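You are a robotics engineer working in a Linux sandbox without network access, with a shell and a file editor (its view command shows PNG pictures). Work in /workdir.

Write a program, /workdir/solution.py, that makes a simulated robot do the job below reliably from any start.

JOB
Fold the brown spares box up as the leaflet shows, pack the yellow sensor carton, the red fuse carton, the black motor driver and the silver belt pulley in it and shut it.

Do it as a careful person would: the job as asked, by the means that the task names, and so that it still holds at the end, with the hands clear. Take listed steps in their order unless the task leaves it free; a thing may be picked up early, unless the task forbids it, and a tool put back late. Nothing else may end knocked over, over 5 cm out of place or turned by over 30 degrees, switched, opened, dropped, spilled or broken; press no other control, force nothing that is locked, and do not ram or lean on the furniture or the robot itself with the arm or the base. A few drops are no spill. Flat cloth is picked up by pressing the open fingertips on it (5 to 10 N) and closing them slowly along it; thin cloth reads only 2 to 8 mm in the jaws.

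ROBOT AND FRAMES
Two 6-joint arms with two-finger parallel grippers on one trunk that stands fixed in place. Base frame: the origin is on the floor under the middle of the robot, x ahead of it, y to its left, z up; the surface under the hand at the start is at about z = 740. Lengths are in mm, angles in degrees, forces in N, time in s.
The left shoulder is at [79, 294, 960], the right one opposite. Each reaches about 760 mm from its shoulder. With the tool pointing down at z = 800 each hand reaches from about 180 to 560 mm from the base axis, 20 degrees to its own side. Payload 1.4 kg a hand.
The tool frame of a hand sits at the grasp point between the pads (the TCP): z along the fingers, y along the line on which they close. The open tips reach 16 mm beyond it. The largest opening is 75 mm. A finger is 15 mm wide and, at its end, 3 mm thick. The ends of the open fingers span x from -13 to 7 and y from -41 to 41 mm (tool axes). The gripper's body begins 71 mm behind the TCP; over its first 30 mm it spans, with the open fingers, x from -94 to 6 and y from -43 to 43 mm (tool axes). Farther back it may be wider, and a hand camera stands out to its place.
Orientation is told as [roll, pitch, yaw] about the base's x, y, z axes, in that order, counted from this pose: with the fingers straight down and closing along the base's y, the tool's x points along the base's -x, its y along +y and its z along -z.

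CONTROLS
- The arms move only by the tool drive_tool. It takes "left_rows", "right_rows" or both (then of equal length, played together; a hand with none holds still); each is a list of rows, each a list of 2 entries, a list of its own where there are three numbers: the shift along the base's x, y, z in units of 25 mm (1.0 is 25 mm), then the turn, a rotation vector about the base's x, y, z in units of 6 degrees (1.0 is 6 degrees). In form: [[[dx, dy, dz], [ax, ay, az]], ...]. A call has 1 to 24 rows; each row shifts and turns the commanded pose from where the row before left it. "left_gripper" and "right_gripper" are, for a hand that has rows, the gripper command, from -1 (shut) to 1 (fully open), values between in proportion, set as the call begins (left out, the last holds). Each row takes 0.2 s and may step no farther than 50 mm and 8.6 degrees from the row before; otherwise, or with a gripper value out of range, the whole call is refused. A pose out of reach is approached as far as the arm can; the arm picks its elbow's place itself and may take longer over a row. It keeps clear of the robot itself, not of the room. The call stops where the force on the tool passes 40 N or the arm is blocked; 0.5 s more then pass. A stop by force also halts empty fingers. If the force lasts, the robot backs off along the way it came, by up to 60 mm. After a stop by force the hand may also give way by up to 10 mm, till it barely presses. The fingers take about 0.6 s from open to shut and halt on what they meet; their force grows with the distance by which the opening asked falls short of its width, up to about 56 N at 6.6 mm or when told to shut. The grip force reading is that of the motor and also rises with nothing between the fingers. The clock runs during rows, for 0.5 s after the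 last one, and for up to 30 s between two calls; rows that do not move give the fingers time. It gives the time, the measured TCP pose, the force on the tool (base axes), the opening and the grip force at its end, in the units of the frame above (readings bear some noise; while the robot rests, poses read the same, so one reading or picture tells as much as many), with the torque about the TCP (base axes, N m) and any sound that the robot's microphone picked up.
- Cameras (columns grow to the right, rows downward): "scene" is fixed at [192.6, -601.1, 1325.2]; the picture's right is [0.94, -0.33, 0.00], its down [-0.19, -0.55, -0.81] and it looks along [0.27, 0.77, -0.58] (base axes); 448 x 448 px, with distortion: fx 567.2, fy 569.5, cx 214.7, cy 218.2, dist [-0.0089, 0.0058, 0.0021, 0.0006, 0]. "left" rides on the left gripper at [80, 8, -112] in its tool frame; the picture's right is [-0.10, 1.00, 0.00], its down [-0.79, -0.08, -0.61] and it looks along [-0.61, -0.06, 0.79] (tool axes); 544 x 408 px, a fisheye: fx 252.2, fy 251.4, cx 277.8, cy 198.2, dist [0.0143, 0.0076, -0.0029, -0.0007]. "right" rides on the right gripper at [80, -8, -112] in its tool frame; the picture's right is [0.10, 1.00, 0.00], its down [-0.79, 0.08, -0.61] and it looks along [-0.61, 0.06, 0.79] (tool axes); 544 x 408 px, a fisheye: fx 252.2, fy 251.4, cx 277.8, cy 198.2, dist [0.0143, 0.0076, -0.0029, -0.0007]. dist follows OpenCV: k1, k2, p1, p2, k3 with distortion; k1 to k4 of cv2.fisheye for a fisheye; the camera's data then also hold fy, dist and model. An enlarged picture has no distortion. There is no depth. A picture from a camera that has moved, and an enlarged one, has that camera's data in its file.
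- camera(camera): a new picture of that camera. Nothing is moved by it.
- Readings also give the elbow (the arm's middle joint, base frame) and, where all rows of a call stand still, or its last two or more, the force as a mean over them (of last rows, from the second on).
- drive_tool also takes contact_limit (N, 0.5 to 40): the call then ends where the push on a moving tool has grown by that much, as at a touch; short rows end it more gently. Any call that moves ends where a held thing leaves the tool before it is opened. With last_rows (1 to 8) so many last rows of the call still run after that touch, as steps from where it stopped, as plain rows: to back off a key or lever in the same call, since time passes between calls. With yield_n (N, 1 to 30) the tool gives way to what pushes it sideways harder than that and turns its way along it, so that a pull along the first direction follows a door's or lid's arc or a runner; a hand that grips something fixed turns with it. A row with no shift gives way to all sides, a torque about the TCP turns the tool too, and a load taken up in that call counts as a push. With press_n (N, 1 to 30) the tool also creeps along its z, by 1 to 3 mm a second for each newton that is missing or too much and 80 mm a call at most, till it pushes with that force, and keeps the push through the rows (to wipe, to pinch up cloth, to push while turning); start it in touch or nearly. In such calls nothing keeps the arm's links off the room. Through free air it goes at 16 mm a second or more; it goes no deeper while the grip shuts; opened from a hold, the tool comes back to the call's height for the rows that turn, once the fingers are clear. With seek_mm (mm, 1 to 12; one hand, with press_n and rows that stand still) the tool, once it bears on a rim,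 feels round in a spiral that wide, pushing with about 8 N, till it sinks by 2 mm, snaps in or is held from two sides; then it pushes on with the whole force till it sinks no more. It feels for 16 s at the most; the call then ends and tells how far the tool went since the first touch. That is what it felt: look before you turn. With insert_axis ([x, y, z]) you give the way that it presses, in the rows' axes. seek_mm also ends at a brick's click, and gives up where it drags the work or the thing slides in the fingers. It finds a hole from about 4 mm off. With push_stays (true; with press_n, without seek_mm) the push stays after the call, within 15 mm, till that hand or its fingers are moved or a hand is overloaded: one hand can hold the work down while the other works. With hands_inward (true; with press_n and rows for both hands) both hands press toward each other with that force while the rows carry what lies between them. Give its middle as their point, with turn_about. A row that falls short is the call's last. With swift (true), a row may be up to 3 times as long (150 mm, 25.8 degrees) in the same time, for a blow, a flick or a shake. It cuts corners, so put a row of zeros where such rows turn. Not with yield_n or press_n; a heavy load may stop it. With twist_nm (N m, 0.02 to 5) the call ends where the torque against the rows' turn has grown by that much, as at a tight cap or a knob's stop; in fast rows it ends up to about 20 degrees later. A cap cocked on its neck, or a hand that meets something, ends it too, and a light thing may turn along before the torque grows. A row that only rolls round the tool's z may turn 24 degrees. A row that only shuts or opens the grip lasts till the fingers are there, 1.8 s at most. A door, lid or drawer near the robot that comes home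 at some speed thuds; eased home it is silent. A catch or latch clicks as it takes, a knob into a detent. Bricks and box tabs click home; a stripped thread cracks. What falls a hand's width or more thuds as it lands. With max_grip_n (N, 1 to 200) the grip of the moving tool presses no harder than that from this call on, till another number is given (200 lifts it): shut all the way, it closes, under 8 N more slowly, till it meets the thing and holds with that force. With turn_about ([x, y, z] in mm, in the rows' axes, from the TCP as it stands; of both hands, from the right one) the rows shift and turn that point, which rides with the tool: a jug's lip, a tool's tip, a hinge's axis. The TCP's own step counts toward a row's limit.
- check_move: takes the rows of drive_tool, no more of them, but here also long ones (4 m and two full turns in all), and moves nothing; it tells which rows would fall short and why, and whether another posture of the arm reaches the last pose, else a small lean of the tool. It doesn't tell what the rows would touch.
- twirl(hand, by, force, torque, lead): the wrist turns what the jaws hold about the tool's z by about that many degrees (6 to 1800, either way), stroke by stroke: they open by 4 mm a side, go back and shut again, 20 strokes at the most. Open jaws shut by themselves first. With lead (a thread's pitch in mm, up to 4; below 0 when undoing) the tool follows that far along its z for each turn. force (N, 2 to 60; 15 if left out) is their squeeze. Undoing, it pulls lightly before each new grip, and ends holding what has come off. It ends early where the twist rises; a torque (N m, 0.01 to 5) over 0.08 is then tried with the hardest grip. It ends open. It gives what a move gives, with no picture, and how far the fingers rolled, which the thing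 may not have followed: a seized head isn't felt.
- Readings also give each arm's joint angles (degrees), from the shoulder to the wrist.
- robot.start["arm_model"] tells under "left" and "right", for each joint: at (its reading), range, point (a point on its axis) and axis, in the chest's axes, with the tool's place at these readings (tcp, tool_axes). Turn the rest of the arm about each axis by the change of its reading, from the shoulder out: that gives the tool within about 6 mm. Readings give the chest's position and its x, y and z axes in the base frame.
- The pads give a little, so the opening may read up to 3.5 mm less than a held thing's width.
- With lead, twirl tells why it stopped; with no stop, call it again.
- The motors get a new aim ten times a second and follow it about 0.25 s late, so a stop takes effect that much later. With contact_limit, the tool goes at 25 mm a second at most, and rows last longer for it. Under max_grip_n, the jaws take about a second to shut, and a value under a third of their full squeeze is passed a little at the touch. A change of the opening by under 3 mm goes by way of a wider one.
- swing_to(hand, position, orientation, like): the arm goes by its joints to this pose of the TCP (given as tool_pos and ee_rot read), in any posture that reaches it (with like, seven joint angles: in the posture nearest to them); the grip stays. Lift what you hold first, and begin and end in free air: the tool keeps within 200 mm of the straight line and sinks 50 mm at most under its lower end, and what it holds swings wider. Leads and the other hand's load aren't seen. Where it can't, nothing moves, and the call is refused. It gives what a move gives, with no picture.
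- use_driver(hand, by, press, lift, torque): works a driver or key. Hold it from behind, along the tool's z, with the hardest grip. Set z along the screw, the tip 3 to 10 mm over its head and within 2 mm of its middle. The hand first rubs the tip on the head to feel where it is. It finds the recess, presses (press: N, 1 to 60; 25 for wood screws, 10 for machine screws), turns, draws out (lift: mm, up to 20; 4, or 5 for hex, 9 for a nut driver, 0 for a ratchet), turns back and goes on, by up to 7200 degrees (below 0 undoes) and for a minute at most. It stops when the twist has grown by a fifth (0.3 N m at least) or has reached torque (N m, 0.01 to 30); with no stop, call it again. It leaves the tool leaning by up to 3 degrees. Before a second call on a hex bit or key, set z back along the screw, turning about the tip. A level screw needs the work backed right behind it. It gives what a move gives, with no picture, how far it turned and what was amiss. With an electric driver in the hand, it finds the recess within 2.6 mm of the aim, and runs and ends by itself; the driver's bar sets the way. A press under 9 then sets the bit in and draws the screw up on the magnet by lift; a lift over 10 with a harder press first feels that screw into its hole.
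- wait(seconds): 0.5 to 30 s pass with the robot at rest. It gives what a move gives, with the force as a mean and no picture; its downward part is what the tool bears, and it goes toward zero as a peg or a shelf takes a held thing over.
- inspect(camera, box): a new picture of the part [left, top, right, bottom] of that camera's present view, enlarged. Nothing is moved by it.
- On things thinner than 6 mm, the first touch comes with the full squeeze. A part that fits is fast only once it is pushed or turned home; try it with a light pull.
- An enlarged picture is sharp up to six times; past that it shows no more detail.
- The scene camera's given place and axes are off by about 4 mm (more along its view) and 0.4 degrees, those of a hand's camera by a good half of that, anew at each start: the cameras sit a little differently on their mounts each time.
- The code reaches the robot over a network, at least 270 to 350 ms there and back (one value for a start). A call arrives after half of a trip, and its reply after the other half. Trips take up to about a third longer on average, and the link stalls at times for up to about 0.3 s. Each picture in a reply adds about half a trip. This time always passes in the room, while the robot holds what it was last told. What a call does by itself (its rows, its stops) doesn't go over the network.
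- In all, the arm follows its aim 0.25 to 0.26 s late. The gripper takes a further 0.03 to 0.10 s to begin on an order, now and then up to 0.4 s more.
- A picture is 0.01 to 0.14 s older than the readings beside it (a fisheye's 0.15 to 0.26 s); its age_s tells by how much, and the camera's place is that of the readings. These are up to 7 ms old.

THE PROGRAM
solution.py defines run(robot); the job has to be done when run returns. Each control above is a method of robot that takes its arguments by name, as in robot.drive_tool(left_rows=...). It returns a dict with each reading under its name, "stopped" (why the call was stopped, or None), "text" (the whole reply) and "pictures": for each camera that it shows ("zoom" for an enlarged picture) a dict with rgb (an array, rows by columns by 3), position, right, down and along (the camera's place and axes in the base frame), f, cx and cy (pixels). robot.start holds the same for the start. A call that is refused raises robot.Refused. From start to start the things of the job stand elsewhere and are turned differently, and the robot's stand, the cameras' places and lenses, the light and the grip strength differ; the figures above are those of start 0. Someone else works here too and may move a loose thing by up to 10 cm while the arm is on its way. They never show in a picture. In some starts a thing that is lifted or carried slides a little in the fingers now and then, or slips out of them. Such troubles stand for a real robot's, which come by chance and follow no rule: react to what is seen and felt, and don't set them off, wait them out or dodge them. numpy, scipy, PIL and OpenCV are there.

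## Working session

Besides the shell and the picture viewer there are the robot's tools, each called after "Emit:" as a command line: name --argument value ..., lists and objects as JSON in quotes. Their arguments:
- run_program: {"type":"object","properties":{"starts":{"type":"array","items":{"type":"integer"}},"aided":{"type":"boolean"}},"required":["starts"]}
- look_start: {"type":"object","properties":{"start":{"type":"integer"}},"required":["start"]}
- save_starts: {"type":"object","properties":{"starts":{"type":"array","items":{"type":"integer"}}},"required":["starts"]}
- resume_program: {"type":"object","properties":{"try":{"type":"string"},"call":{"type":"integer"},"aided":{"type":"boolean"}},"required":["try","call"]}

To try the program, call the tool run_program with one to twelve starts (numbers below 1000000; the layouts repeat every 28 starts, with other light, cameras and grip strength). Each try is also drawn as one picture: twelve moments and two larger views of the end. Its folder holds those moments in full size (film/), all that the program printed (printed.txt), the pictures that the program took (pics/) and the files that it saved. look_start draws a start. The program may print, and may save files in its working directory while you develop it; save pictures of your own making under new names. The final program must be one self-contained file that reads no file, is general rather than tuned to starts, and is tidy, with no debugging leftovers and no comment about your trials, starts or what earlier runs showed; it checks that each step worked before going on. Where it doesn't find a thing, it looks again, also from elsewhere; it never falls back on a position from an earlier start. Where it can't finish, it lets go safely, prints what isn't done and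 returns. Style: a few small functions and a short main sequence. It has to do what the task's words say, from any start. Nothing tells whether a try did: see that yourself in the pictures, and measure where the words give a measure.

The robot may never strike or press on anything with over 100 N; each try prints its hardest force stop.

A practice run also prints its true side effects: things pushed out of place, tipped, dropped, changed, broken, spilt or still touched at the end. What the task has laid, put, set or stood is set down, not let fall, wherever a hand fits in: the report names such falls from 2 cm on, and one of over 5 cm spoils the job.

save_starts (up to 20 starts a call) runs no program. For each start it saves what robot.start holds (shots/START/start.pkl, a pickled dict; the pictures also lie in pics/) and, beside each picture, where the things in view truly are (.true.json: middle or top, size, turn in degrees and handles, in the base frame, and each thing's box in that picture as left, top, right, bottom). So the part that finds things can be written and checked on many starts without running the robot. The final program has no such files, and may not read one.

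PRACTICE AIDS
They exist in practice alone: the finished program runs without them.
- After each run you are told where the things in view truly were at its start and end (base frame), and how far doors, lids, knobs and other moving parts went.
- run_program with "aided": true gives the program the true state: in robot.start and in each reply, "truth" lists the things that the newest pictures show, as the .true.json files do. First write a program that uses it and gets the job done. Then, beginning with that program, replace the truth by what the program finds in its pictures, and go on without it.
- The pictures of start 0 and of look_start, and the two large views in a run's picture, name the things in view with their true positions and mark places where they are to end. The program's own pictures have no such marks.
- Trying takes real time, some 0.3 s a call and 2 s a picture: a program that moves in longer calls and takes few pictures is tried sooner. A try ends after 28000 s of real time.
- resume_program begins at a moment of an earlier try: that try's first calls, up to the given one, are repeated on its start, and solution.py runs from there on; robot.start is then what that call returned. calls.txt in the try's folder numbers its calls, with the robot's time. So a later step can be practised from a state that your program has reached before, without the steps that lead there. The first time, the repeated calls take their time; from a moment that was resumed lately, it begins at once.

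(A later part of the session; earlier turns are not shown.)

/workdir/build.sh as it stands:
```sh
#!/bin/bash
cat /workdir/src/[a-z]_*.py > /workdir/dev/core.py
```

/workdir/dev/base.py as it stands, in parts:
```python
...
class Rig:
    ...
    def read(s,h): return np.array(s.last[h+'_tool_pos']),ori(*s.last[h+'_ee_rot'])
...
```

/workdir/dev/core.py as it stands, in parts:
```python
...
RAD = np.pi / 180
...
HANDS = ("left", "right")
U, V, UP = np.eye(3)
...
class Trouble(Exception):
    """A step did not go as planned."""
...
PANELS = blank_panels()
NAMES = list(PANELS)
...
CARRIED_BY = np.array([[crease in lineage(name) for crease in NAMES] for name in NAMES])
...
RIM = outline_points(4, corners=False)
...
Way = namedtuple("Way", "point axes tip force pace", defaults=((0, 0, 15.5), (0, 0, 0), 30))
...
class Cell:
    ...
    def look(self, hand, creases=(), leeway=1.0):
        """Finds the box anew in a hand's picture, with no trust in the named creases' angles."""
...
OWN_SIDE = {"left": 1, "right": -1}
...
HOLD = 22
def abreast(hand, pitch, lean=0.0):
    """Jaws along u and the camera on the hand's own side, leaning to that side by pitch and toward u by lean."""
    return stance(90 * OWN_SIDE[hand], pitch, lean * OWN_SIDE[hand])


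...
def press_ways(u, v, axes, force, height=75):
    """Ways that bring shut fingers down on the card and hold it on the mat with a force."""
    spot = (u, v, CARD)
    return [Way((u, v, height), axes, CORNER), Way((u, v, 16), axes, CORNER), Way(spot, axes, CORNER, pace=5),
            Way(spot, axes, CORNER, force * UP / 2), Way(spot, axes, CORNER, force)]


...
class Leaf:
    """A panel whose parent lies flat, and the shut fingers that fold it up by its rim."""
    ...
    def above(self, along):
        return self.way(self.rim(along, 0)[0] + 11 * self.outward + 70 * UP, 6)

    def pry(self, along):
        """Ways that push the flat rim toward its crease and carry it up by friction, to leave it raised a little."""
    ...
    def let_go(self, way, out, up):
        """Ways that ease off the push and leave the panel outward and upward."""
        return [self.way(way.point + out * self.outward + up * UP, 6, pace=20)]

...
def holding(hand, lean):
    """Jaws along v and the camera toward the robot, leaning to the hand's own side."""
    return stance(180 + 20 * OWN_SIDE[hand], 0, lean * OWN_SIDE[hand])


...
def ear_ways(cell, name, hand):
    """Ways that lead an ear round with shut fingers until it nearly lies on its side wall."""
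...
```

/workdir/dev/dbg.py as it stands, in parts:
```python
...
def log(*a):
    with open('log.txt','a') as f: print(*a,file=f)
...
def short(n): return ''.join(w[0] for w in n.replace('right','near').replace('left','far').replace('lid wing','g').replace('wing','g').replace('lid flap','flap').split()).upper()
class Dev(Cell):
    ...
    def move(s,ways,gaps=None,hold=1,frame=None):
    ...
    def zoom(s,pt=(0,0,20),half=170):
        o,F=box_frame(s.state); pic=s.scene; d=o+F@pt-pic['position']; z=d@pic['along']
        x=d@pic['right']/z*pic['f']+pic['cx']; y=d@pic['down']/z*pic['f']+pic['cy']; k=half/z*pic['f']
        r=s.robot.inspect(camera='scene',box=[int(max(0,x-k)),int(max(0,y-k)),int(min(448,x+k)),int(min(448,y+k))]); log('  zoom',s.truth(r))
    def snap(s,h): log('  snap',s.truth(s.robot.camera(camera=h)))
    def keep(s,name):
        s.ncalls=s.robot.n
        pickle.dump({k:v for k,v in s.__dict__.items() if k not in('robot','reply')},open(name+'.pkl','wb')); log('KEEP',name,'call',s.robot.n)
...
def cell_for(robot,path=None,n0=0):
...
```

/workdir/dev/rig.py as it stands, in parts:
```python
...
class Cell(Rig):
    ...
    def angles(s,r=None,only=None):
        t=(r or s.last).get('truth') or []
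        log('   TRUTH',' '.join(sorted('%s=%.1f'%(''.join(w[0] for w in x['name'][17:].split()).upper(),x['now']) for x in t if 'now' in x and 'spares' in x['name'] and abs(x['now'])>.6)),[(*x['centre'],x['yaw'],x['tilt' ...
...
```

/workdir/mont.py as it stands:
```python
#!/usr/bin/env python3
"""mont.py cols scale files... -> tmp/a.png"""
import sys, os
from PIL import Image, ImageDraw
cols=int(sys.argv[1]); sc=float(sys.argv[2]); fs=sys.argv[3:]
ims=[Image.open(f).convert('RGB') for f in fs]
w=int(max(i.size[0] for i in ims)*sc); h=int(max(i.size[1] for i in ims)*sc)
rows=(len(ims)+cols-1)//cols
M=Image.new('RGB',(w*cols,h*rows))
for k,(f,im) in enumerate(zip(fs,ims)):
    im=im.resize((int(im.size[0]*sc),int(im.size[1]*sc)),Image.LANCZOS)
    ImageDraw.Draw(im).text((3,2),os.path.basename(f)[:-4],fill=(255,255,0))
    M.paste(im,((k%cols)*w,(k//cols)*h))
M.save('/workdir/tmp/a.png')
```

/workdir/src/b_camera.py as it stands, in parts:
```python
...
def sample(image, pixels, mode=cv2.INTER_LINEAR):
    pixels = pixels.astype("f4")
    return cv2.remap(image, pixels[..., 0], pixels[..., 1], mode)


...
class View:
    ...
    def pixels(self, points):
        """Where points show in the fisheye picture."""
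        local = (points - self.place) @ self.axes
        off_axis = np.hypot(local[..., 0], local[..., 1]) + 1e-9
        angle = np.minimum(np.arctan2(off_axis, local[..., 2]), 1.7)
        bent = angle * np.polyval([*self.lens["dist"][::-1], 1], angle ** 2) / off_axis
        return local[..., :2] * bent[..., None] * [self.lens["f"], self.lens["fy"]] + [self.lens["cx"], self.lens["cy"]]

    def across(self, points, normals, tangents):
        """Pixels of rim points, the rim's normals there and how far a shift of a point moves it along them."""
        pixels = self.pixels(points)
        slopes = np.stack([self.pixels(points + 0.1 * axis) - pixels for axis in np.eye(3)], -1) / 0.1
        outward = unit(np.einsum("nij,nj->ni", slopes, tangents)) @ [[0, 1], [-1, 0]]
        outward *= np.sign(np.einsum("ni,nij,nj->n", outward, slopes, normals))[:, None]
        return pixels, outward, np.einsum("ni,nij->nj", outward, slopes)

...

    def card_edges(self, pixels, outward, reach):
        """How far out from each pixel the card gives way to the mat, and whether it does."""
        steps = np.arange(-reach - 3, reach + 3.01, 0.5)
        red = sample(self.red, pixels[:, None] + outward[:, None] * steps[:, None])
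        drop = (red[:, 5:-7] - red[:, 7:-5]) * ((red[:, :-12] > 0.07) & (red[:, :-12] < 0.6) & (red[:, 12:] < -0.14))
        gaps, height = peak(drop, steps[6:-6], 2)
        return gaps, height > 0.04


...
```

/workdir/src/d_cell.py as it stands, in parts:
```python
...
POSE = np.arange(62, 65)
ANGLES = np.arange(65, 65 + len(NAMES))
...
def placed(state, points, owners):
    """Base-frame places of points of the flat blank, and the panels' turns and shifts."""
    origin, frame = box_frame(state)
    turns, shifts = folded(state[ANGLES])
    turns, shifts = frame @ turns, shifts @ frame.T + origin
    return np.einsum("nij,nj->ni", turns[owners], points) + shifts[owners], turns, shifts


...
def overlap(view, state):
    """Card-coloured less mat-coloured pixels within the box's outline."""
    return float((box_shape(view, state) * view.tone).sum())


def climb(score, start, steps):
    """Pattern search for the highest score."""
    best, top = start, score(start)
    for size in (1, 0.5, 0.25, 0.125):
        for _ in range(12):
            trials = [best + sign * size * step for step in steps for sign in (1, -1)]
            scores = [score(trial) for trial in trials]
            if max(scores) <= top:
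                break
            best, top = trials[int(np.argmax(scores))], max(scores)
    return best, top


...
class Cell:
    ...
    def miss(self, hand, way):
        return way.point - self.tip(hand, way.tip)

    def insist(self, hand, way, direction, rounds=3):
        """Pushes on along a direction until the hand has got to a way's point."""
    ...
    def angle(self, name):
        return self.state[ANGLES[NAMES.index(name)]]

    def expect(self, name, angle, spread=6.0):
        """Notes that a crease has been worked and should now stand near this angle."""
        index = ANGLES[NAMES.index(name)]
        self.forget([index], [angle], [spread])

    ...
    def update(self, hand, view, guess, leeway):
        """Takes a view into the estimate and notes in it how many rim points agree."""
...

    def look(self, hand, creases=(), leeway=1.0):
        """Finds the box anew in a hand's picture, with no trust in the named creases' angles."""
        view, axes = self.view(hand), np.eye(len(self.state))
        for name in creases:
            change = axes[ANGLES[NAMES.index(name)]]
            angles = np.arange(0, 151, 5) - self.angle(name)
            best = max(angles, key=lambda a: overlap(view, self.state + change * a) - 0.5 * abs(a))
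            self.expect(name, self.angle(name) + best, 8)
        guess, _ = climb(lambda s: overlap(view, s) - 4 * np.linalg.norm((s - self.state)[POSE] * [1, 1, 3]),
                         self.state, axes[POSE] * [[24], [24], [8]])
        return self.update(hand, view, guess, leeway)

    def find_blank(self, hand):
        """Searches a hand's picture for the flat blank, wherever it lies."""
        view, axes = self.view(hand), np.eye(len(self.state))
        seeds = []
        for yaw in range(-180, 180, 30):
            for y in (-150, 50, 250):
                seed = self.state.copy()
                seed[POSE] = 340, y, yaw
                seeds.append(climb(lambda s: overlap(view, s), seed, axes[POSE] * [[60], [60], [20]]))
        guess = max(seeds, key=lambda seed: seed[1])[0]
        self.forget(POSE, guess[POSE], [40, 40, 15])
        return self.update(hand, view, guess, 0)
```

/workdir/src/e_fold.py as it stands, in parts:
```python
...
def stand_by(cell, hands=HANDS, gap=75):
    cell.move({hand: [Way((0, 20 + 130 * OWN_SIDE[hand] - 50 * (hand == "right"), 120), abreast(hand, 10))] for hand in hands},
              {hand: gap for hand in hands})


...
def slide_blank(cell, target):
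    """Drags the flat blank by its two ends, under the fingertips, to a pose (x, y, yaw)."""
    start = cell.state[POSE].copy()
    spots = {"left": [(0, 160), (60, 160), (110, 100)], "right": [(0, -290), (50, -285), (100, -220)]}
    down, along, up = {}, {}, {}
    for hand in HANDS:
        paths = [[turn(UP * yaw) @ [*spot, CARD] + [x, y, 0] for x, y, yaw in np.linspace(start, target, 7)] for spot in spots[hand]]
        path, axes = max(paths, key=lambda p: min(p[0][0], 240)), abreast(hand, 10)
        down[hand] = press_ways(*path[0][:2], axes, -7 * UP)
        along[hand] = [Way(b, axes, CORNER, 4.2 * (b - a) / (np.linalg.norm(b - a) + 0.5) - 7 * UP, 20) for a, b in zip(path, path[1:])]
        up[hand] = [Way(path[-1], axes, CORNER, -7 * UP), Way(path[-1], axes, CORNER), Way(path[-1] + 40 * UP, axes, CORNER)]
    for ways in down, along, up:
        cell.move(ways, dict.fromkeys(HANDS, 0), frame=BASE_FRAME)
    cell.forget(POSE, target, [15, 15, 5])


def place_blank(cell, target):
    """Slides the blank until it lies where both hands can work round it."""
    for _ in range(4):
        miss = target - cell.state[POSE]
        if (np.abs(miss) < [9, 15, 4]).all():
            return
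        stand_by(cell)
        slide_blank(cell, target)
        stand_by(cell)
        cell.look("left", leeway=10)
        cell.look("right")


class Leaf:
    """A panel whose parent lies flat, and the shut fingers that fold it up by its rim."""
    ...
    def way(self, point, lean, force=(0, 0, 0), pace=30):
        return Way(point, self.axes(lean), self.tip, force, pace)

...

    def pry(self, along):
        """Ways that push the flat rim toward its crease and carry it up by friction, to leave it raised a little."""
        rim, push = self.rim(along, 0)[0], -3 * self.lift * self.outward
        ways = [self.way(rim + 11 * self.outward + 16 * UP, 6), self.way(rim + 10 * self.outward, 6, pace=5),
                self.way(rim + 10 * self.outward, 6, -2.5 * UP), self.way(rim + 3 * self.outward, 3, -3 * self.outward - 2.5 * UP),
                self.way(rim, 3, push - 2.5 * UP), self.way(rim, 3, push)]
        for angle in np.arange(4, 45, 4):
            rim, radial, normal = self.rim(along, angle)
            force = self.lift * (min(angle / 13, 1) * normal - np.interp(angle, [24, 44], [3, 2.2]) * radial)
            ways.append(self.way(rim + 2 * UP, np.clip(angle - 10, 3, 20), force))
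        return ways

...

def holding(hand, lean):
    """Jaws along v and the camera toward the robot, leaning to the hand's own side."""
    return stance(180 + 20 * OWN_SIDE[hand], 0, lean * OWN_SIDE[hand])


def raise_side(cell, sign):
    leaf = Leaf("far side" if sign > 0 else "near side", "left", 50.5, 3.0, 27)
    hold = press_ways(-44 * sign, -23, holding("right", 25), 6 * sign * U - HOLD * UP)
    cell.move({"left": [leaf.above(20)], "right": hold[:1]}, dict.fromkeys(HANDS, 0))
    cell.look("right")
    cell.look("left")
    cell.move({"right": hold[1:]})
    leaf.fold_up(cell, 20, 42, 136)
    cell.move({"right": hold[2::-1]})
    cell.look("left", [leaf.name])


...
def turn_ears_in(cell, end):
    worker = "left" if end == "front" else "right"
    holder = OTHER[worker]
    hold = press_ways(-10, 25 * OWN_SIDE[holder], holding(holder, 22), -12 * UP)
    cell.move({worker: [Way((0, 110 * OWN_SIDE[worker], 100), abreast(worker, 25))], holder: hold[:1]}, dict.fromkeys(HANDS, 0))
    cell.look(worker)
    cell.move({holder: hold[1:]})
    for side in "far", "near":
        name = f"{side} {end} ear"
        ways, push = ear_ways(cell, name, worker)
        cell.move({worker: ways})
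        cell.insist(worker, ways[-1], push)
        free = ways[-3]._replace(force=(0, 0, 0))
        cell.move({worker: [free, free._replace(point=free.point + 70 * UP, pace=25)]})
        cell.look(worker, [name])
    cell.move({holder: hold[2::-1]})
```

View /workdir/tmp/a.png

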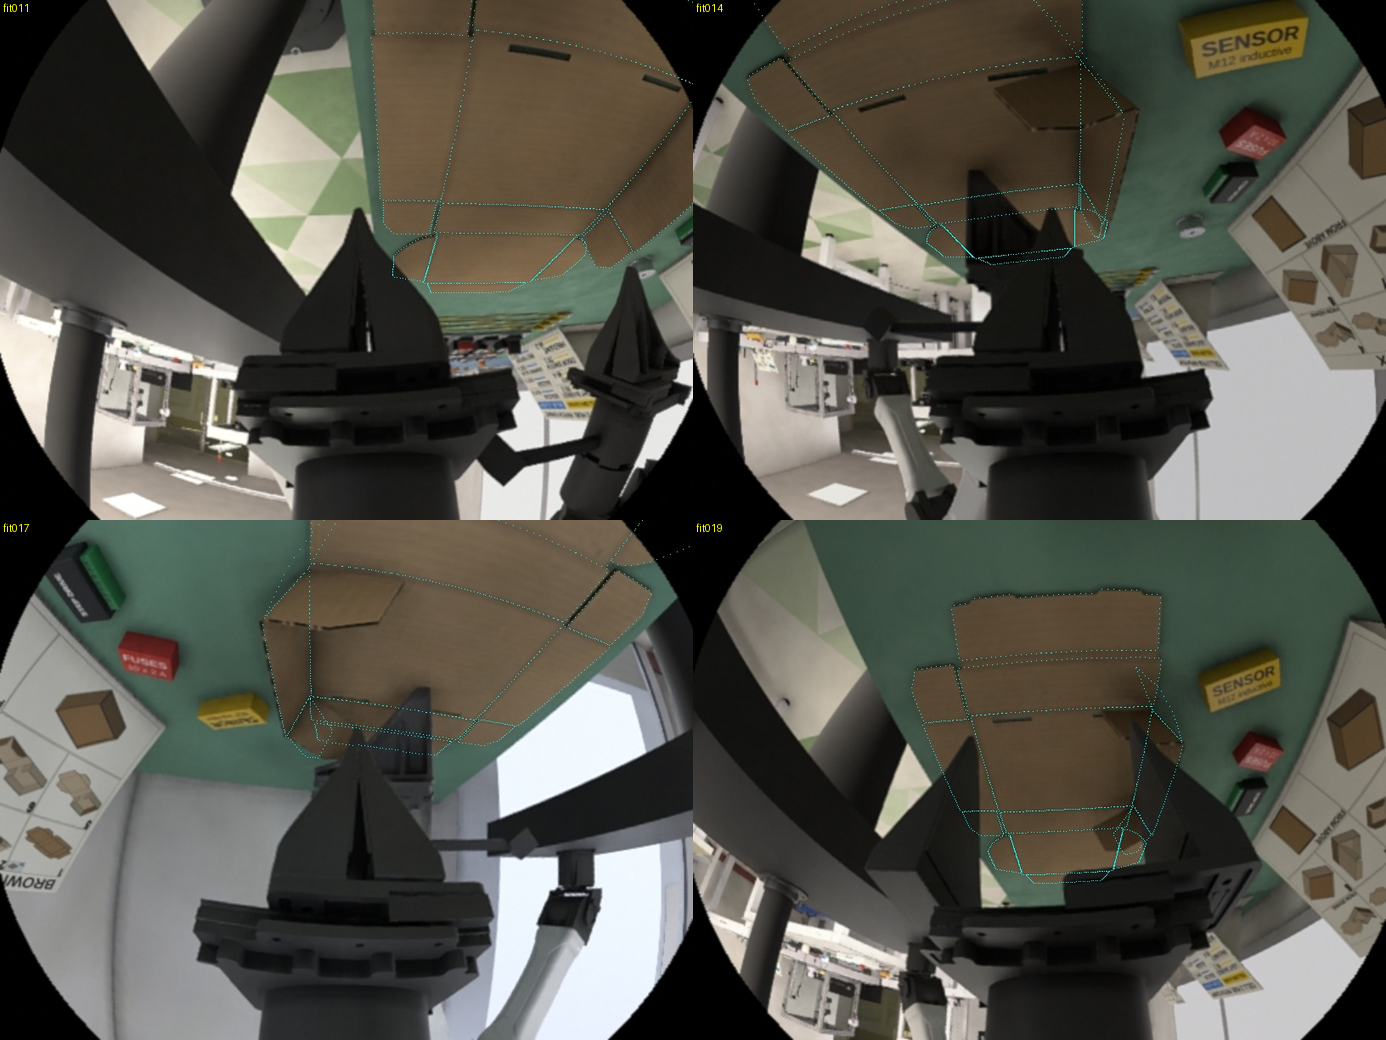

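```bash
cd /workdir && cat > solution.py <<'E'
import sys; sys.path.insert(0,'/workdir/dev')
from dbg import *
def run(robot):
    c=cell_for(robot,'035/flat'); sign=-1
    leaf = Leaf("near side", "left", 50.5, 3.0, 27)
    hold = press_ways(-44 * sign, -23, holding("right", 25), 6 * sign * U - HOLD * UP)
    c.move({"left": [leaf.above(20)], "right": hold[:1]}, dict.fromkeys(HANDS, 0))
    c.look("right"); c.move({"right": hold[1:]}); c.look('left'); c.keep('held')
    for down,tr in ((2.5,1),(2.5,0),(5,1),(5,0),(5,0)):
        w=leaf.pry(20)[:7]; w=[x._replace(force=np.array(x.force)*[1,1,down/2.5]) if i<5 else x for i,x in enumerate(w)]
        log('#',down); c.trace=tr; c.move({'left':w}); c.trace=0
        if tr and down==2.5: c.snap('left')
        c.move({'left':leaf.let_go(w[-1],12,5)+[leaf.above(20)]})
E
```

```text
(no output)
```

Emit:
resume_program --try "035_start10" --call 18 --aided true

```text
start 10: the program ran to its end; ended at 89 s after 27 calls; force stops 0; side effects: spares box is still touched; picture: runs/036_start10/film.png
truly, at the start (base frame, mm): brown spares box middle [367.0, 24.0, 741.0], turned 157.0 degrees; yellow sensor carton middle [565.0, 170.0, 750.0], turned 21.0 degrees; brown spares box inside top [367.0, 22.0, 743.0], turned 157.0 degrees; red fuse carton middle [617.0, 71.0, 750.0], turned 158.0 degrees; black motor driver middle [631.0, -19.0, 749.0], turned -92.0 degrees; silver belt pulley middle [624.0, -140.0, 750.0], turned -59.0 degrees; yellow plug middle [303.0, -431.0, 746.0], turned -90.0 degrees; yellow plug middle [303.0, -471.0, 746.0], turned -90.0 degrees; yellow plug middle [303.0, -391.0, 746.0], turned -90.0 degrees; yellow plug middle [303.0, -511.0, 746.0], turned -90.0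 degrees; brown spares box right front ear middle [307.0, 161.0, 741.0], turned to -0.0 degrees (shut 90.0, open 0.0); brown spares box right side middle [267.0, 67.0, 741.0], turned to -0.0 degrees (shut 90.0, open 0.0); yellow lead middle [460.0, -432.0, 743.0]; yellow lead middle [460.0, -472.0, 743.0]; brown spares box front wall middle [408.0, 118.0, 741.0], turned to -0.0 degrees (shut 90.0, open 0.0); brown spares box wall top middle [419.0, 144.0, 741.0], turned to -0.0 degrees (shut 90.0, open 0.0)
truly, at the end (base frame, mm): brown spares box middle [377.0, 68.0, 741.0], turned 176.0 degrees; yellow sensor carton middle [565.0, 170.0, 750.0], turned 21.0 degrees; brown spares box inside top [377.0, 66.0, 743.0], turned 176.0 degrees; red fuse carton middle [617.0, 71.0, 750.0], turned 158.0 degrees; black motor driver middle [631.0, -19.0, 749.0], turned -92.0 degrees; silver belt pulley middle [624.0, -140.0, 750.0], turned -59.0 degrees; brown spares box left side middle [486.0, 60.0, 742.0], turned to 0.1 degrees (shut 90.0, open 0.0); brown spares box back wall middle [370.0, -34.0, 741.0], turned to 0.1 degrees (shut 90.0, open 0.0); brown spares box left back ear middle [479.0, -41.0, 742.0], turned to 0.1 degrees (shut 90.0, open 0.0); brown spares box right side middle [268.0, 75.0, 742.0], turned to 0.0 degrees (shut 90.0, open 0.0); brown spares box right front ear middle [275.0, 178.0, 742.0], turned to 0.0 degrees (shut 90.0, open 0.0); brown spares box front wall middle [384.0, 170.0, 742.0], turned to 0.0 degrees (shut 90.0, open 0.0); brown spares box left front ear middle [493.0, 163.0, 742.0], turned to 0.0 degrees (shut 90.0, open 0.0); brown spares box right back ear middle [261.0, -26.0, 742.0], turned to 0.1 degrees (shut 90.0, open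 0.0); brown spares box wall top middle [386.0, 199.0, 742.0], turned to -0.0 degrees (shut 90.0, open 0.0); brown spares box lid middle [364.0, -131.0, 742.0], turned to -0.1 degrees (shut 90.0, open 0.0)
truly, parts that move: brown spares box right front ear turns from 90 (shut) to 0 (open) degrees: -0 at the start, -0 to -0 on the way, 0 at the end; brown spares box right side turns from 90 (shut) to 0 (open) degrees: -0 at the start, -0 to -0 on the way, 0 at the end; brown spares box front wall turns from 90 (shut) to 0 (open) degrees: -0 at the start, -0 to -0 on the way, 0 at the end; brown spares box wall top turns from 90 (shut) to 0 (open) degrees: -0 at the start, -0.1 to -0 on the way, -0 at the end; brown spares box inner wall turns from 90 (shut) to 0 (open) degrees: -0 at the start, -0 to 0.1 on the way, 0 at the end; brown spares box left front ear turns from 90 (shut) to 0 (open) degrees: -0 at the start, -0 to -0 on the way, 0 at the end; brown spares box lid turns from 90 (shut) to 0 (open) degrees: -0 at the start, -0.1 to -0 on the way, -0.1 at the end; brown spares box back wall turns from 90 (shut) to 0 (open) degrees: -0 at the start, -0 to 0.1 on the way, 0.1 at the end
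```

```bash
cd /workdir && ./lg
```

```text
/workdir/runs/036_start10
t41 l(-146,20,70)e(1,0,1) r(44,-23,75)e(-2,-3,-2) (378,68,742,-4,0)| L1 r 162 (371,68,-4)|t45 r(44,-23,3)e(-2,0,-2)| L2 l 153 (369,68,-3)|KEEP held call 22|# 2.5|t47 l(-146,20,16)e(-7,8,-2)|t49 l(-144,20,0)e(-1,2,-2)|t50 l(-144,20,0)e(-4,3,-3)|t51 l(-138,20,0)e(-8,9,-4)|t52 l(-134,20,0)e(-14,12,-5)|t54 l(-134,20,0)e(-14,13,-5)|t55 l(-134,20,6)e(-13,12,-10)| snap|t58 l(-146,20,70)e(5,-2,1)|# 2.5|t62 l(-134,20,6)e(-12,11,-9)|t64 l(-146,20,70)e(3,-1,1)|# 5|t65 l(-146,20,16)e(-9,9,-1)|t67 l(-144,20,0)e(-4,4,-2)|t68 l(-144,20,0)e(-11,7,-8)|t69 l(-138,20,0)e(-10,13,-8)|t71 l(-134,20,0)e(-15,17,-9)|t72 l(-134,20,0)e(-15,18,-9)|t73 l(-134,20,6)e(-14,19,-13)|t76 l(-146,20,70)e(5,-2,0)|# 5|t80 l(-134,20,6)e(-14,19,-13)|t82 l(-146,20,70)e(4,-2,1)|# 5|t87 l(-134,20,6)e(-14,17,-13)|t89 l(-146,20,70)e(5,-1,1)|
```

```bash
cd /workdir && python3 - <<'E'
s=open('src/b_camera.py').read()
s=s.replace('''    def card_edges(self''','''    def contrast(self, pixels, outward):
        """How clear an edge of card runs near each pixel, from 0 to 1."""
        line = pixels[:, None] + outward[:, None] * np.arange(-5, 6)[:, None]
        shade, card = np.log(sample(self.rgb, line) + 1), sample(self.card.astype("f4"), line)
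        steps = np.linalg.norm(shade[:, 2:] - shade[:, :-2], axis=-1) * card[:, :-2] * (1 - np.abs(np.arange(-4, 5)) / 12)
        return np.clip(steps.max(1) / 0.15 - 0.3, 0, 1)

    def card_edges(self''')
open('src/b_camera.py','w').write(s)
s=open('src/d_cell.py').read()
s=s.replace('''def climb(''','''def rim_contrast(view, state, name):
    """How well the picture shows the free rim of a panel, and of what it carries, where the state has it."""
    panel = PANELS[name]
    use = CARRIED_BY[RIM[2], NAMES.index(name)] & (RIM[0] @ panel.outward > panel.hinge + 5)
    points, turns, _ = placed(state, RIM[0][use], RIM[2][use])
    turns = turns[RIM[2][use]]
    normals = np.einsum("nij,nj->ni", turns, RIM[1][use])
    return view.contrast(*view.across(points, normals, np.cross(turns[:, :, 2], normals))[:2]).mean()


def climb(''')
a=s.index('    def look(self'); b=s.index('    def find_blank')
s=s[:a]+'''    def look(self, hand, creases=(), leeway=1.0):
        """Finds the box anew in a hand's picture, with no trust in the named creases' angles."""
        view, axes = self.view(hand), np.eye(len(self.state))
        for name in creases:
            change = axes[ANGLES[NAMES.index(name)]]
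            changes = np.arange(0, 121, 3) - self.angle(name)
            scores = [rim_contrast(view, self.state + change * a, name) for a in changes]
            self.note(name, np.round(scores[::2], 2))
            self.expect(name, self.angle(name) + changes[np.argmax(scores)], 4)
        guess, _ = climb(lambda s: overlap(view, s) - 4 * np.linalg.norm((s - self.state)[POSE] * [1, 1, 3]),
                         self.state, axes[POSE] * [[24], [24], [8]])
        return self.update(hand, view, guess, leeway)

'''+s[b:]
open('src/d_cell.py','w').write(s)
s=open('dev/dbg.py').read()
s=s.replace("    def snap(s,h)","    def note(s,n,v): log(' ',short(n),''.join('%d'%min(9,x*10) for x in v))\n    def snap(s,h)")
open('dev/dbg.py','w').write(s)
s=open('src/e_fold.py').read()
s=s.replace("4.2 * (b - a)","3.6 * (b - a)")
s=s.replace('''    cell.look("right")
    cell.look("left")
    cell.move({"right": hold[1:]})
''','''    cell.look("right")
    cell.move({"right": hold[1:]})
    cell.look("left", leeway=5)
''').replace('''    cell.look(worker)
    cell.move({holder: hold[1:]})
''','''    cell.look(holder)
    cell.move({holder: hold[1:]})
    cell.look(worker, leeway=5)
''').replace('''    cell.look("left", [leaf.name])
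''','''    cell.expect(leaf.name, 72)
    cell.look("left", [leaf.name], 5)
''')
open('src/e_fold.py','w').write(s)
E
./build.sh; cat > solution.py <<'E'
import sys; sys.path.insert(0,'/workdir/dev')
from dbg import *
def run(robot):
    c=cell_for(robot,'035/flat')
    c.look('left',leeway=10); place_blank(c,np.array([402,60,0])); c.keep('flat')
    for s in (1,-1): raise_side(c,s)
    c.keep('sides')
    turn_ears_in(c,'front'); c.keep('fears')
    turn_ears_in(c,'back'); stand_by(c); c.look('left'); c.zoom(); c.keep('ears')
E
```

```text
(no output)
```

Emit:
resume_program --try "035_start10" --call 18 --aided true

```text
start 10: the program ran to its end; ended at 176 s after 61 calls; force stops 0; side effects: none; picture: runs/037_start10/film.png
truly, at the start (base frame, mm): brown spares box middle [367.0, 24.0, 741.0], turned 157.0 degrees; yellow sensor carton middle [565.0, 170.0, 750.0], turned 21.0 degrees; brown spares box inside top [367.0, 22.0, 743.0], turned 157.0 degrees; red fuse carton middle [617.0, 71.0, 750.0], turned 158.0 degrees; black motor driver middle [631.0, -19.0, 749.0], turned -92.0 degrees; silver belt pulley middle [624.0, -140.0, 750.0], turned -59.0 degrees; yellow plug middle [303.0, -431.0, 746.0], turned -90.0 degrees; yellow plug middle [303.0, -471.0, 746.0], turned -90.0 degrees; yellow plug middle [303.0, -391.0, 746.0], turned -90.0 degrees; yellow plug middle [303.0, -511.0, 746.0], turned -90.0 degrees; brown spares box right front ear middle [307.0, 161.0, 741.0], turned to -0.0 degrees (shut 90.0, open 0.0); brown spares box right side middle [267.0, 67.0, 741.0], turned to -0.0 degrees (shut 90.0, open 0.0); yellow lead middle [460.0, -432.0, 743.0]; yellow lead middle [460.0, -472.0, 743.0]; brown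 spares box front wall middle [408.0, 118.0, 741.0], turned to -0.0 degrees (shut 90.0, open 0.0); brown spares box wall top middle [419.0, 144.0, 741.0], turned to -0.0 degrees (shut 90.0, open 0.0)
truly, at the end (base frame, mm): brown spares box middle [416.0, 65.0, 741.0], turned 177.0 degrees; yellow sensor carton middle [581.0, 172.0, 750.0], turned 14.0 degrees; brown spares box inside top [416.0, 64.0, 743.0], turned 177.0 degrees; red fuse carton middle [617.0, 71.0, 750.0], turned 158.0 degrees; black motor driver middle [631.0, -19.0, 749.0], turned -92.0 degrees; silver belt pulley middle [624.0, -140.0, 750.0], turned -59.0 degrees; brown spares box inner wall middle [424.0, 225.0, 742.0], turned to 0.0 degrees (shut 90.0, open 0.0); brown spares box wall top middle [423.0, 196.0, 742.0], turned to -0.0 degrees (shut 90.0, open 0.0); brown spares box front wall middle [421.0, 167.0, 742.0], turned to 0.4 degrees (shut 90.0, open 0.0); brown spares box left front ear middle [488.0, 145.0, 775.0], turned to 70.0 degrees (shut 90.0, open 0.0); brown spares box lid middle [407.0, -134.0, 741.0], turned to 0.0 degrees (shut 90.0, open 0.0); brown spares box left back ear middle [480.0, -18.0, 775.0], turned to 75.6 degrees (shut 90.0, open 0.0); brown spares box back wall middle [412.0, -37.0, 741.0], turned to -0.0 degrees (shut 90.0, open 0.0); brown spares box right front ear middle [312.0, 173.0, 745.0], turned to 0.1 degrees (shut 90.0, open 0.0); brown spares box left lid wing middle [506.0, -142.0, 742.0], turned to 0.1 degrees (shut 90.0, open 0.0); brown spares box right lid wing middle [308.0, -132.0, 742.0], turned to 0.0 degrees (shut 90.0, open 0.0)
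truly, parts that move: brown spares box right front ear turns from 90 (shut) to 0 (open) degrees: -0 at the start, -0 to 0.1 on the way, 0.1 at the end; brown spares box right side turns from 90 (shut) to 0 (open) degrees: -0 at the start, -0 to 7.4 on the way, 7.4 at the end; brown spares box front wall turns from 90 (shut) to 0 (open) degrees: -0 at the start, -0 to 0.5 on the way, 0.4 at the end; brown spares box wall top turns from 90 (shut) to 0 (open) degrees: -0 at the start, -0.1 to -0 on the way, -0 at the end; brown spares box inner wall turns from 90 (shut) to 0 (open) degrees: 0 at the start, 0 to 0.1 on the way, 0 at the end; brown spares box lid turns from 90 (shut) to 0 (open) degrees: 0 at the start, -0.2 to 0 on the way, 0 at the end; brown spares box back wall turns from 90 (shut) to 0 (open) degrees: -0 at the start, -0 to 0.2 on the way, -0 at the end; brown spares box left lid wing turns from 90 (shut) to 0 (open) degrees: 0.1 at the start, 0.1 to 0.1 on the way, 0.1 at the end
```

```bash
cd /workdir && ./lg
```

```text
/workdir/runs/037_start10
 L1 l 197 (374,67,-4)|t38 l(0,150,120)e(0,0,0) r(0,-160,120)e(0,-2,-3) (378,68,742,-4,0)|t42 l(386,226,3)e(-5,3,-5) r(352,-222,3)e(-3,-1,-2)|t44 l(402,220,3)e(9,-1,-5) r(402,-230,3)e(10,1,-2) (409,62,742,1,0)|t47 l(402,220,43)e(3,2,1) r(402,-230,43)e(4,0,1) (407,62,741,0,0)|t49 l(0,150,120)e(-1,2,-2) r(0,-160,120)e(2,0,2)| L2 l 195 (403,61,0)| L3 r 214 (403,61,0)|KEEP flat call 26|t54 l(146,20,70)e(-1,0,5) r(-44,-23,75)e(-2,-1,-4)| L4 r 231 (402,61,1)|t58 r(-44,-23,3)e(-4,-1,0)| L5 l 135 (399,58,1)|t66 l(121,20,38)e(1,7,-8) (404,65,741,2,0) FS=36|t68 l(147,20,38)e(4,2,5) FS=13|t72 l(97,42,42)e(5,2,-4) FS=68|t74 l(147,42,32)e(1,1,6) FS=32|t77 l(62,42,25)e(-5,1,-2) FS=135|t80 l(97,42,90)e(2,3,-4) FS=70|t83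 r(-44,-23,75)e(0,1,0)| FS 000000011112543532221| L6 l 93 (410,62,0) FS=89|t86 l(-146,20,70)e(-1,0,0) r(44,-23,75)e(1,-1,3)| L7 r 64 (411,63,1)|t90 r(44,-23,3)e(-3,2,0)| L8 l 153 (398,64,3)|t98 l(-121,20,38)e(56,-12,-1) (409,67,741,0,0) NS=7|t100 l(-147,20,38)e(-2,0,0) FS=68|t104 l(-97,42,42)e(26,-6,7)|t105 l(-147,42,32)e(1,2,0)|t109 l(-62,42,25)e(25,0,1)|t111 l(-97,42,90)e(3,-1,0)|t114 r(44,-23,75)e(3,2,0) (406,69,741,1,0)| NS 543334441112333531000| L9 l 120 (398,67,1) NS=4|KEEP sides call 52|t117 l(0,110,100)e(-1,0,1) r(-10,-25,75)e(-3,0,-6)| L10 r 168 (399,69,1)|t120 r(-10,-25,3)e(-2,-1,-3)| L11 l 137 (400,73,2)|t126 l(63,40,24)e(5,-2,5) FFE=144 FS=60|t128 l(50,57,95)e(2,0,-2) FFE=75| FFE 222111112111135555432| L12 l 145 (401,72,2) FFE=87|t136 l(-103,40,25)e(-2,-2,1)|t138 l(-96,57,111)e(-2,0,3)| NFE 455678653322222333333| L13 l 107 (401,73,1) NFE=29|t141 r(-10,-25,75)e(3,0,-1)|KEEP fears call 64|t146 r(0,-110,100)e(0,0,-3) l(-10,25,75)e(-1,0,0)| L14 l 150 (399,72,1)|t149 l(-10,25,3)e(-2,1,-2) (412,67,741,-1,0) FFE=70 FS=69| L15 r 97 (406,66,0)|t155 r(64,-40,24)e(5,0,8) FBE=146|t157 r(50,-57,96)e(1,0,-2) FBE=76| FBE 113111111113455422111| L16 r 92 (407,65,0) FBE=84|t165 r(-102,-40,26)e(-1,0,1)|t167 r(-96,-57,112)e(0,1,1)| NBE 455569665433333334444| L17 r 79 (407,65,0) NBE=28|t170 l(-10,25,75)e(4,1,2) (416,65,741,-3,0)|t174 l(0,150,120)e(-2,0,-1) r(0,-160,120)e(0,-2,4)| L18 l 150 (410,67,-1)| zoom|KEEP ears call 79|
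104_zoom 
```

```bash
cd /workdir && python3 - <<'E'
s=open('src/d_cell.py').read()
s=s.replace('''            scores = [rim_contrast(view, self.state + change * a, name) for a in changes]
            self.note(name, np.round(scores[::2], 2))
''','''            states = self.state + change * changes[:, None]
            scores = [rim_contrast(view, state, name) + overlap(view, state) / 1000 for state in states]
            self.note(name, np.clip(np.array(scores[::2]) - max(scores) + .95,0,1))
''')
open('src/d_cell.py','w').write(s)
s=open('src/e_fold.py').read()
a=s.index('    def pry(self'); b=s.index('def holding')
s=s[:a]+'''    def catch(self, along, push):
        """Ways that slide the fingertips over the mat against the rim."""
        rim, out = self.rim(along, 0)[0], self.outward
        return [self.way(rim + 11 * out + 16 * UP, 6), self.way(rim + 10 * out, 6, pace=5), self.way(rim + 10 * out, 6, -3 * UP),
                self.way(rim + 3 * out, 3, -3 * out - 3 * UP), self.way(rim, 3, -push * out - 3 * UP), self.way(rim, 3, -push * out)]

    def pry(self, along):
        """Ways that push the flat rim toward its crease and carry it up by friction, to leave it raised a little."""
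        ways = self.catch(along, 3 * self.lift)
        for angle in np.arange(6, 45, 6):
            rim, radial, normal = self.rim(along, angle)
            force = self.lift * (min(angle / 13, 1) * normal - np.interp(angle, [24, 44], [3, 2.4]) * radial)
            ways.append(self.way(rim + 2 * UP, np.clip(angle - 10, 3, 20), force))
        return ways

    def sweep(self, along, angles, depth):
        """Ways that fold the raised panel through some angles, with its rim that far up the finger's face."""
        ways = []
        for angle in angles:
            rim, radial, normal = self.rim(along, angle)
            lever = np.interp(angle, [95, 110], [1, self.length / (self.length - depth)])
            force = normal * lever - np.clip(1 / np.tan(min(angle, 90) * RAD), 0, 2) * radial
            ways.append(self.way(rim - depth * self.rim(along, max(angle, 105))[1], 4, self.lift * force))
        return ways

    def aside(self, along, height):
        return self.way(self.rim(along, 0)[0] + 10 * self.outward + height * UP, 6, pace=20)

    def lift_off(self, cell, pry_at, sweep_at):
        """Works the flat panel about half way up; tells whether the fingers kept their hold."""
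        cell.move({self.hand: self.pry(pry_at)})
        ways = self.catch(sweep_at, 2 * self.lift) + self.sweep(sweep_at, range(20, 81, 10), 9)
        cell.move({self.hand: [self.aside(pry_at, 35)] + ways})
        held = cell.miss(self.hand, ways[-1]) @ self.outward < 4 * self.lift
        cell.move({self.hand: [self.aside(sweep_at, 40)]})
        return held

    def fold_over(self, cell, along, last):
        """Folds the half-raised panel on to the last angle, from which it springs back."""
        ways = self.sweep(along, np.linspace(40, last, 10), min(0.36 * self.length, 20))
        cell.move({self.hand: [self.aside(along, ways[0].point[2]), ways[0]._replace(force=(0, 0, 0), pace=12), *ways[1:]]})
        cell.insist(self.hand, ways[-1], self.rim(along, last)[2])
        cell.move({self.hand: [self.way(ways[4].point + 15 * self.outward, 6, pace=20)]})

    def fold_up(self, cell, pry_at, sweep_at, last, enough):
        """Folds the panel until it is seen to stand at enough degrees."""
        for _ in range(4):
            if cell.angle(self.name) > 25 or self.lift_off(cell, pry_at, sweep_at):
                self.fold_over(cell, sweep_at, last)
            cell.move({self.hand: [self.way(self.rim(sweep_at, 60)[0] + 50 * UP, 4)]})
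            cell.look(self.hand, [self.name], 4)
            if cell.angle(self.name) >= enough:
                return
        raise Trouble(f"the {self.name} does not stay up")


'''+s[b:]
s=s.replace("leaf.fold_up(cell, 20, 42, 136)","leaf.fold_up(cell, 20, 42, 136, 62)").replace('''    cell.expect(leaf.name, 72)
    cell.look("left", [leaf.name], 5)
''','')
open('src/e_fold.py','w').write(s)
E
./build.sh; cat > solution.py <<'E'
import sys; sys.path.insert(0,'/workdir/dev')
from dbg import *
def run(robot):
    c=cell_for(robot,'037/flat')
    for s in (1,-1): raise_side(c,s)
    c.keep('sides')
    turn_ears_in(c,'front'); c.keep('fears')
    turn_ears_in(c,'back'); stand_by(c); c.look('left'); c.zoom(); c.keep('ears')
E
```

```text
(no output)
```

Emit:
resume_program --try "037_start10" --call 26 --aided true

```text
start 10: the program ran to its end; ended at 172 s after 49 calls; force stops 0; side effects: none; picture: runs/038_start10/film.png
truly, at the start (base frame, mm): brown spares box middle [367.0, 24.0, 741.0], turned 157.0 degrees; yellow sensor carton middle [565.0, 170.0, 750.0], turned 21.0 degrees; brown spares box inside top [367.0, 22.0, 743.0], turned 157.0 degrees; red fuse carton middle [617.0, 71.0, 750.0], turned 158.0 degrees; black motor driver middle [631.0, -19.0, 749.0], turned -92.0 degrees; silver belt pulley middle [624.0, -140.0, 750.0], turned -59.0 degrees; yellow plug middle [303.0, -431.0, 746.0], turned -90.0 degrees; yellow plug middle [303.0, -471.0, 746.0], turned -90.0 degrees; yellow plug middle [303.0, -391.0, 746.0], turned -90.0 degrees; yellow plug middle [303.0, -511.0, 746.0], turned -90.0 degrees; brown spares box right front ear middle [307.0, 161.0, 741.0], turned to -0.0 degrees (shut 90.0, open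 0.0); brown spares box right side middle [267.0, 67.0, 741.0], turned to -0.0 degrees (shut 90.0, open 0.0); yellow lead middle [460.0, -432.0, 743.0]; yellow lead middle [460.0, -472.0, 743.0]; brown spares box front wall middle [408.0, 118.0, 741.0], turned to -0.0 degrees (shut 90.0, open 0.0); brown spares box wall top middle [419.0, 144.0, 741.0], turned to -0.0 degrees (shut 90.0, open 0.0)
truly, at the end (base frame, mm): brown spares box middle [418.0, 66.0, 742.0], turned 179.0 degrees; yellow sensor carton middle [582.0, 172.0, 750.0], turned 14.0 degrees; brown spares box inside top [418.0, 65.0, 743.0], turned 179.0 degrees; red fuse carton middle [617.0, 71.0, 750.0], turned 158.0 degrees; black motor driver middle [631.0, -19.0, 749.0], turned -92.0 degrees; silver belt pulley middle [624.0, -140.0, 750.0], turned -59.0 degrees; brown spares box inner wall middle [420.0, 226.0, 742.0], turned to 0.0 degrees (shut 90.0, open 0.0); brown spares box right front ear middle [343.0, 149.0, 779.0], turned to 73.4 degrees (shut 90.0, open 0.0); brown spares box wall top middle [420.0, 197.0, 742.0], turned to -0.0 degrees (shut 90.0, open 0.0); brown spares box front wall middle [419.0, 168.0, 742.0], turned to 0.3 degrees (shut 90.0, open 0.0); brown spares box left front ear middle [486.0, 147.0, 776.0], turned to 73.4 degrees (shut 90.0, open 0.0); brown spares box lid middle [414.0, -133.0, 741.0], turned to 0.0 degrees (shut 90.0, open 0.0); brown spares box right back ear middle [339.0, -15.0, 778.0], turned to 71.6 degrees (shut 90.0, open 0.0); brown spares box left back ear middle [484.0, -15.0, 775.0], turned to 75.2 degrees (shut 90.0, open 0.0); brown spares box back wall middle [416.0, -36.0, 742.0], turned to -0.0 degrees (shut 90.0, open 0.0); brown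 spares box right lid wing middle [315.0, -135.0, 742.0], turned to 0.0 degrees (shut 90.0, open 0.0)
truly, parts that move: brown spares box right front ear turns from 90 (shut) to 0 (open) degrees: -0 at the start, -0 to 142.4 on the way, 73.4 at the end; brown spares box right side turns from 90 (shut) to 0 (open) degrees: -0 at the start, -0 to 128.3 on the way, 53.8 at the end; brown spares box front wall turns from 90 (shut) to 0 (open) degrees: -0 at the start, -0 to 0.6 on the way, 0.3 at the end; brown spares box wall top turns from 90 (shut) to 0 (open) degrees: -0 at the start, -0.1 to -0 on the way, -0 at the end; brown spares box inner wall turns from 90 (shut) to 0 (open) degrees: 0 at the start, 0 to 0.1 on the way, 0 at the end; brown spares box lid turns from 90 (shut) to 0 (open) degrees: 0 at the start, -0.2 to 0 on the way, 0 at the end; brown spares box back wall turns from 90 (shut) to 0 (open) degrees: -0 at the start, -0 to 0.2 on the way, -0 at the end; brown spares box left lid wing turns from 90 (shut) to 0 (open) degrees: 0.1 at the start, 0 to 0.1 on the way, 0 at the end
```

```bash
cd /workdir && ./lg
```

```text
/workdir/runs/038_start10
t54 l(146,20,70)e(-1,0,5) r(-44,-23,75)e(-1,-2,-4)| L1 r 233 (403,61,1)|t58 r(-44,-23,3)e(-6,-2,-1)| L2 l 135 (400,59,1)|t64 l(123,20,36)e(0,10,-10) (404,65,741,3,0) FS=31|t70 l(97,42,42)e(3,1,-4) FS=68|t71 l(144,42,40)e(2,1,6) FS=32|t75 l(62,42,25)e(-5,2,-2) FS=134|t77 l(112,42,34)e(2,-1,6) FS=69|t79 l(111,42,94)e(-2,0,-3)| FS 000000000003874310000| L3 l 108 (401,62,3) FS=72|t82 r(-44,-23,75)e(2,3,1)|t85 l(-146,20,70)e(-2,0,-1) r(44,-23,75)e(2,0,4)| L4 r 149 (400,63,3)|t89 r(44,-23,3)e(-3,1,-1)| L5 l 161 (395,64,4)|t95 l(-123,20,36)e(63,-13,4) (408,67,741,2,0) NS=8|t101 l(-97,42,42)e(-2,5,-2) NS=69|t102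 l(-144,42,40)e(4,0,0) NS=33|t106 l(-62,42,25)e(4,-3,2) NS=127|t108 l(-112,42,34)e(1,0,0) NS=65|t110 l(-111,42,94)e(2,-1,1)| NS 000000000005940100000| L6 l 116 (397,67,2) NS=69|t113 r(44,-23,75)e(3,1,-3)|KEEP sides call 50|t115 l(0,110,100)e(2,1,2) r(-10,-25,75)e(-2,3,-5)| L7 r 199 (401,68,2)|t119 r(-10,-25,3)e(-4,0,-3)| L8 l 186 (401,70,2)|t125 l(70,40,28)e(3,-1,5) FFE=147 FS=59|t127 l(56,57,103)e(0,3,-2) FFE=76| FFE 001231122224887633211| L9 l 76 (402,70,3) FFE=75|t133 l(-72,40,29)e(-2,-1,0) NFE=142 NS=56|t136 l(-59,57,105)e(3,-2,1) NFE=74| NFE 000013324436975322110| L10 l 103 (402,72,2) NFE=72|t138 r(-10,-25,75)e(2,1,0)|KEEP fears call 61|t143 r(0,-110,100)e(-1,-1,-3) l(-10,25,75)e(-1,1,2)| L11 l 189 (400,70,2)|t146 l(-10,25,3)e(-1,1,-2) (415,67,741,0,0) FFE=73 FS=68| L12 r 127 (407,64,1)|t152 r(70,-40,28)e(0,-1,2) FBE=146|t154 r(57,-57,103)e(1,0,-3) FBE=75| FBE 001456233346997543323| L13 r 98 (409,64,1) FBE=75|t161 r(-72,-40,29)e(-2,1,3) NBE=138|t163 r(-59,-57,105)e(-1,0,2) NBE=72 NS=54| NBE 000135644458876554444| L14 r 104 (406,63,1) NBE=69|t166 l(-10,25,75)e(3,1,1) (418,66,742,-1,0)|t171 l(0,150,120)e(-1,0,-1) r(0,-160,120)e(-2,-2,3)| L15 l 176 (411,69,0)| zoom|KEEP ears call 75|
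101_zoom 
```

```bash
cd /workdir && ./mont.py 2 1.2 runs/038_start10/pics/101_zoom.png runs/038_start10/pics/fit010.jpg; cat > solution.py <<'E'
import sys; sys.path.insert(0,'/workdir/dev')
from dbg import *
def run(robot):
    c=cell_for(robot,'038/sides')
    worker,holder='left','right'
    hold = press_ways(-10, 25 * OWN_SIDE[holder], holding(holder, 22), -12 * UP)
    c.move({worker: [Way((0, 110 * OWN_SIDE[worker], 100), abreast(worker, 25))], holder: hold[:1]}, dict.fromkeys(HANDS, 0))
    c.look(holder); c.move({holder: hold[1:]}); c.look(worker, leeway=5)
    ways, push = ear_ways(c, 'near front ear', worker)
    for w in ways: c.move({worker:[w]}); c.snap('scene')
    c.insist(worker, ways[-1], push); c.snap('scene')
    free = ways[-3]._replace(force=(0, 0, 0))
    c.move({worker: [free]}); c.snap('scene'); c.move({worker: [free._replace(point=free.point + 70 * UP, pace=25)]}); c.snap('scene')
E
```

```text
(no output)
```

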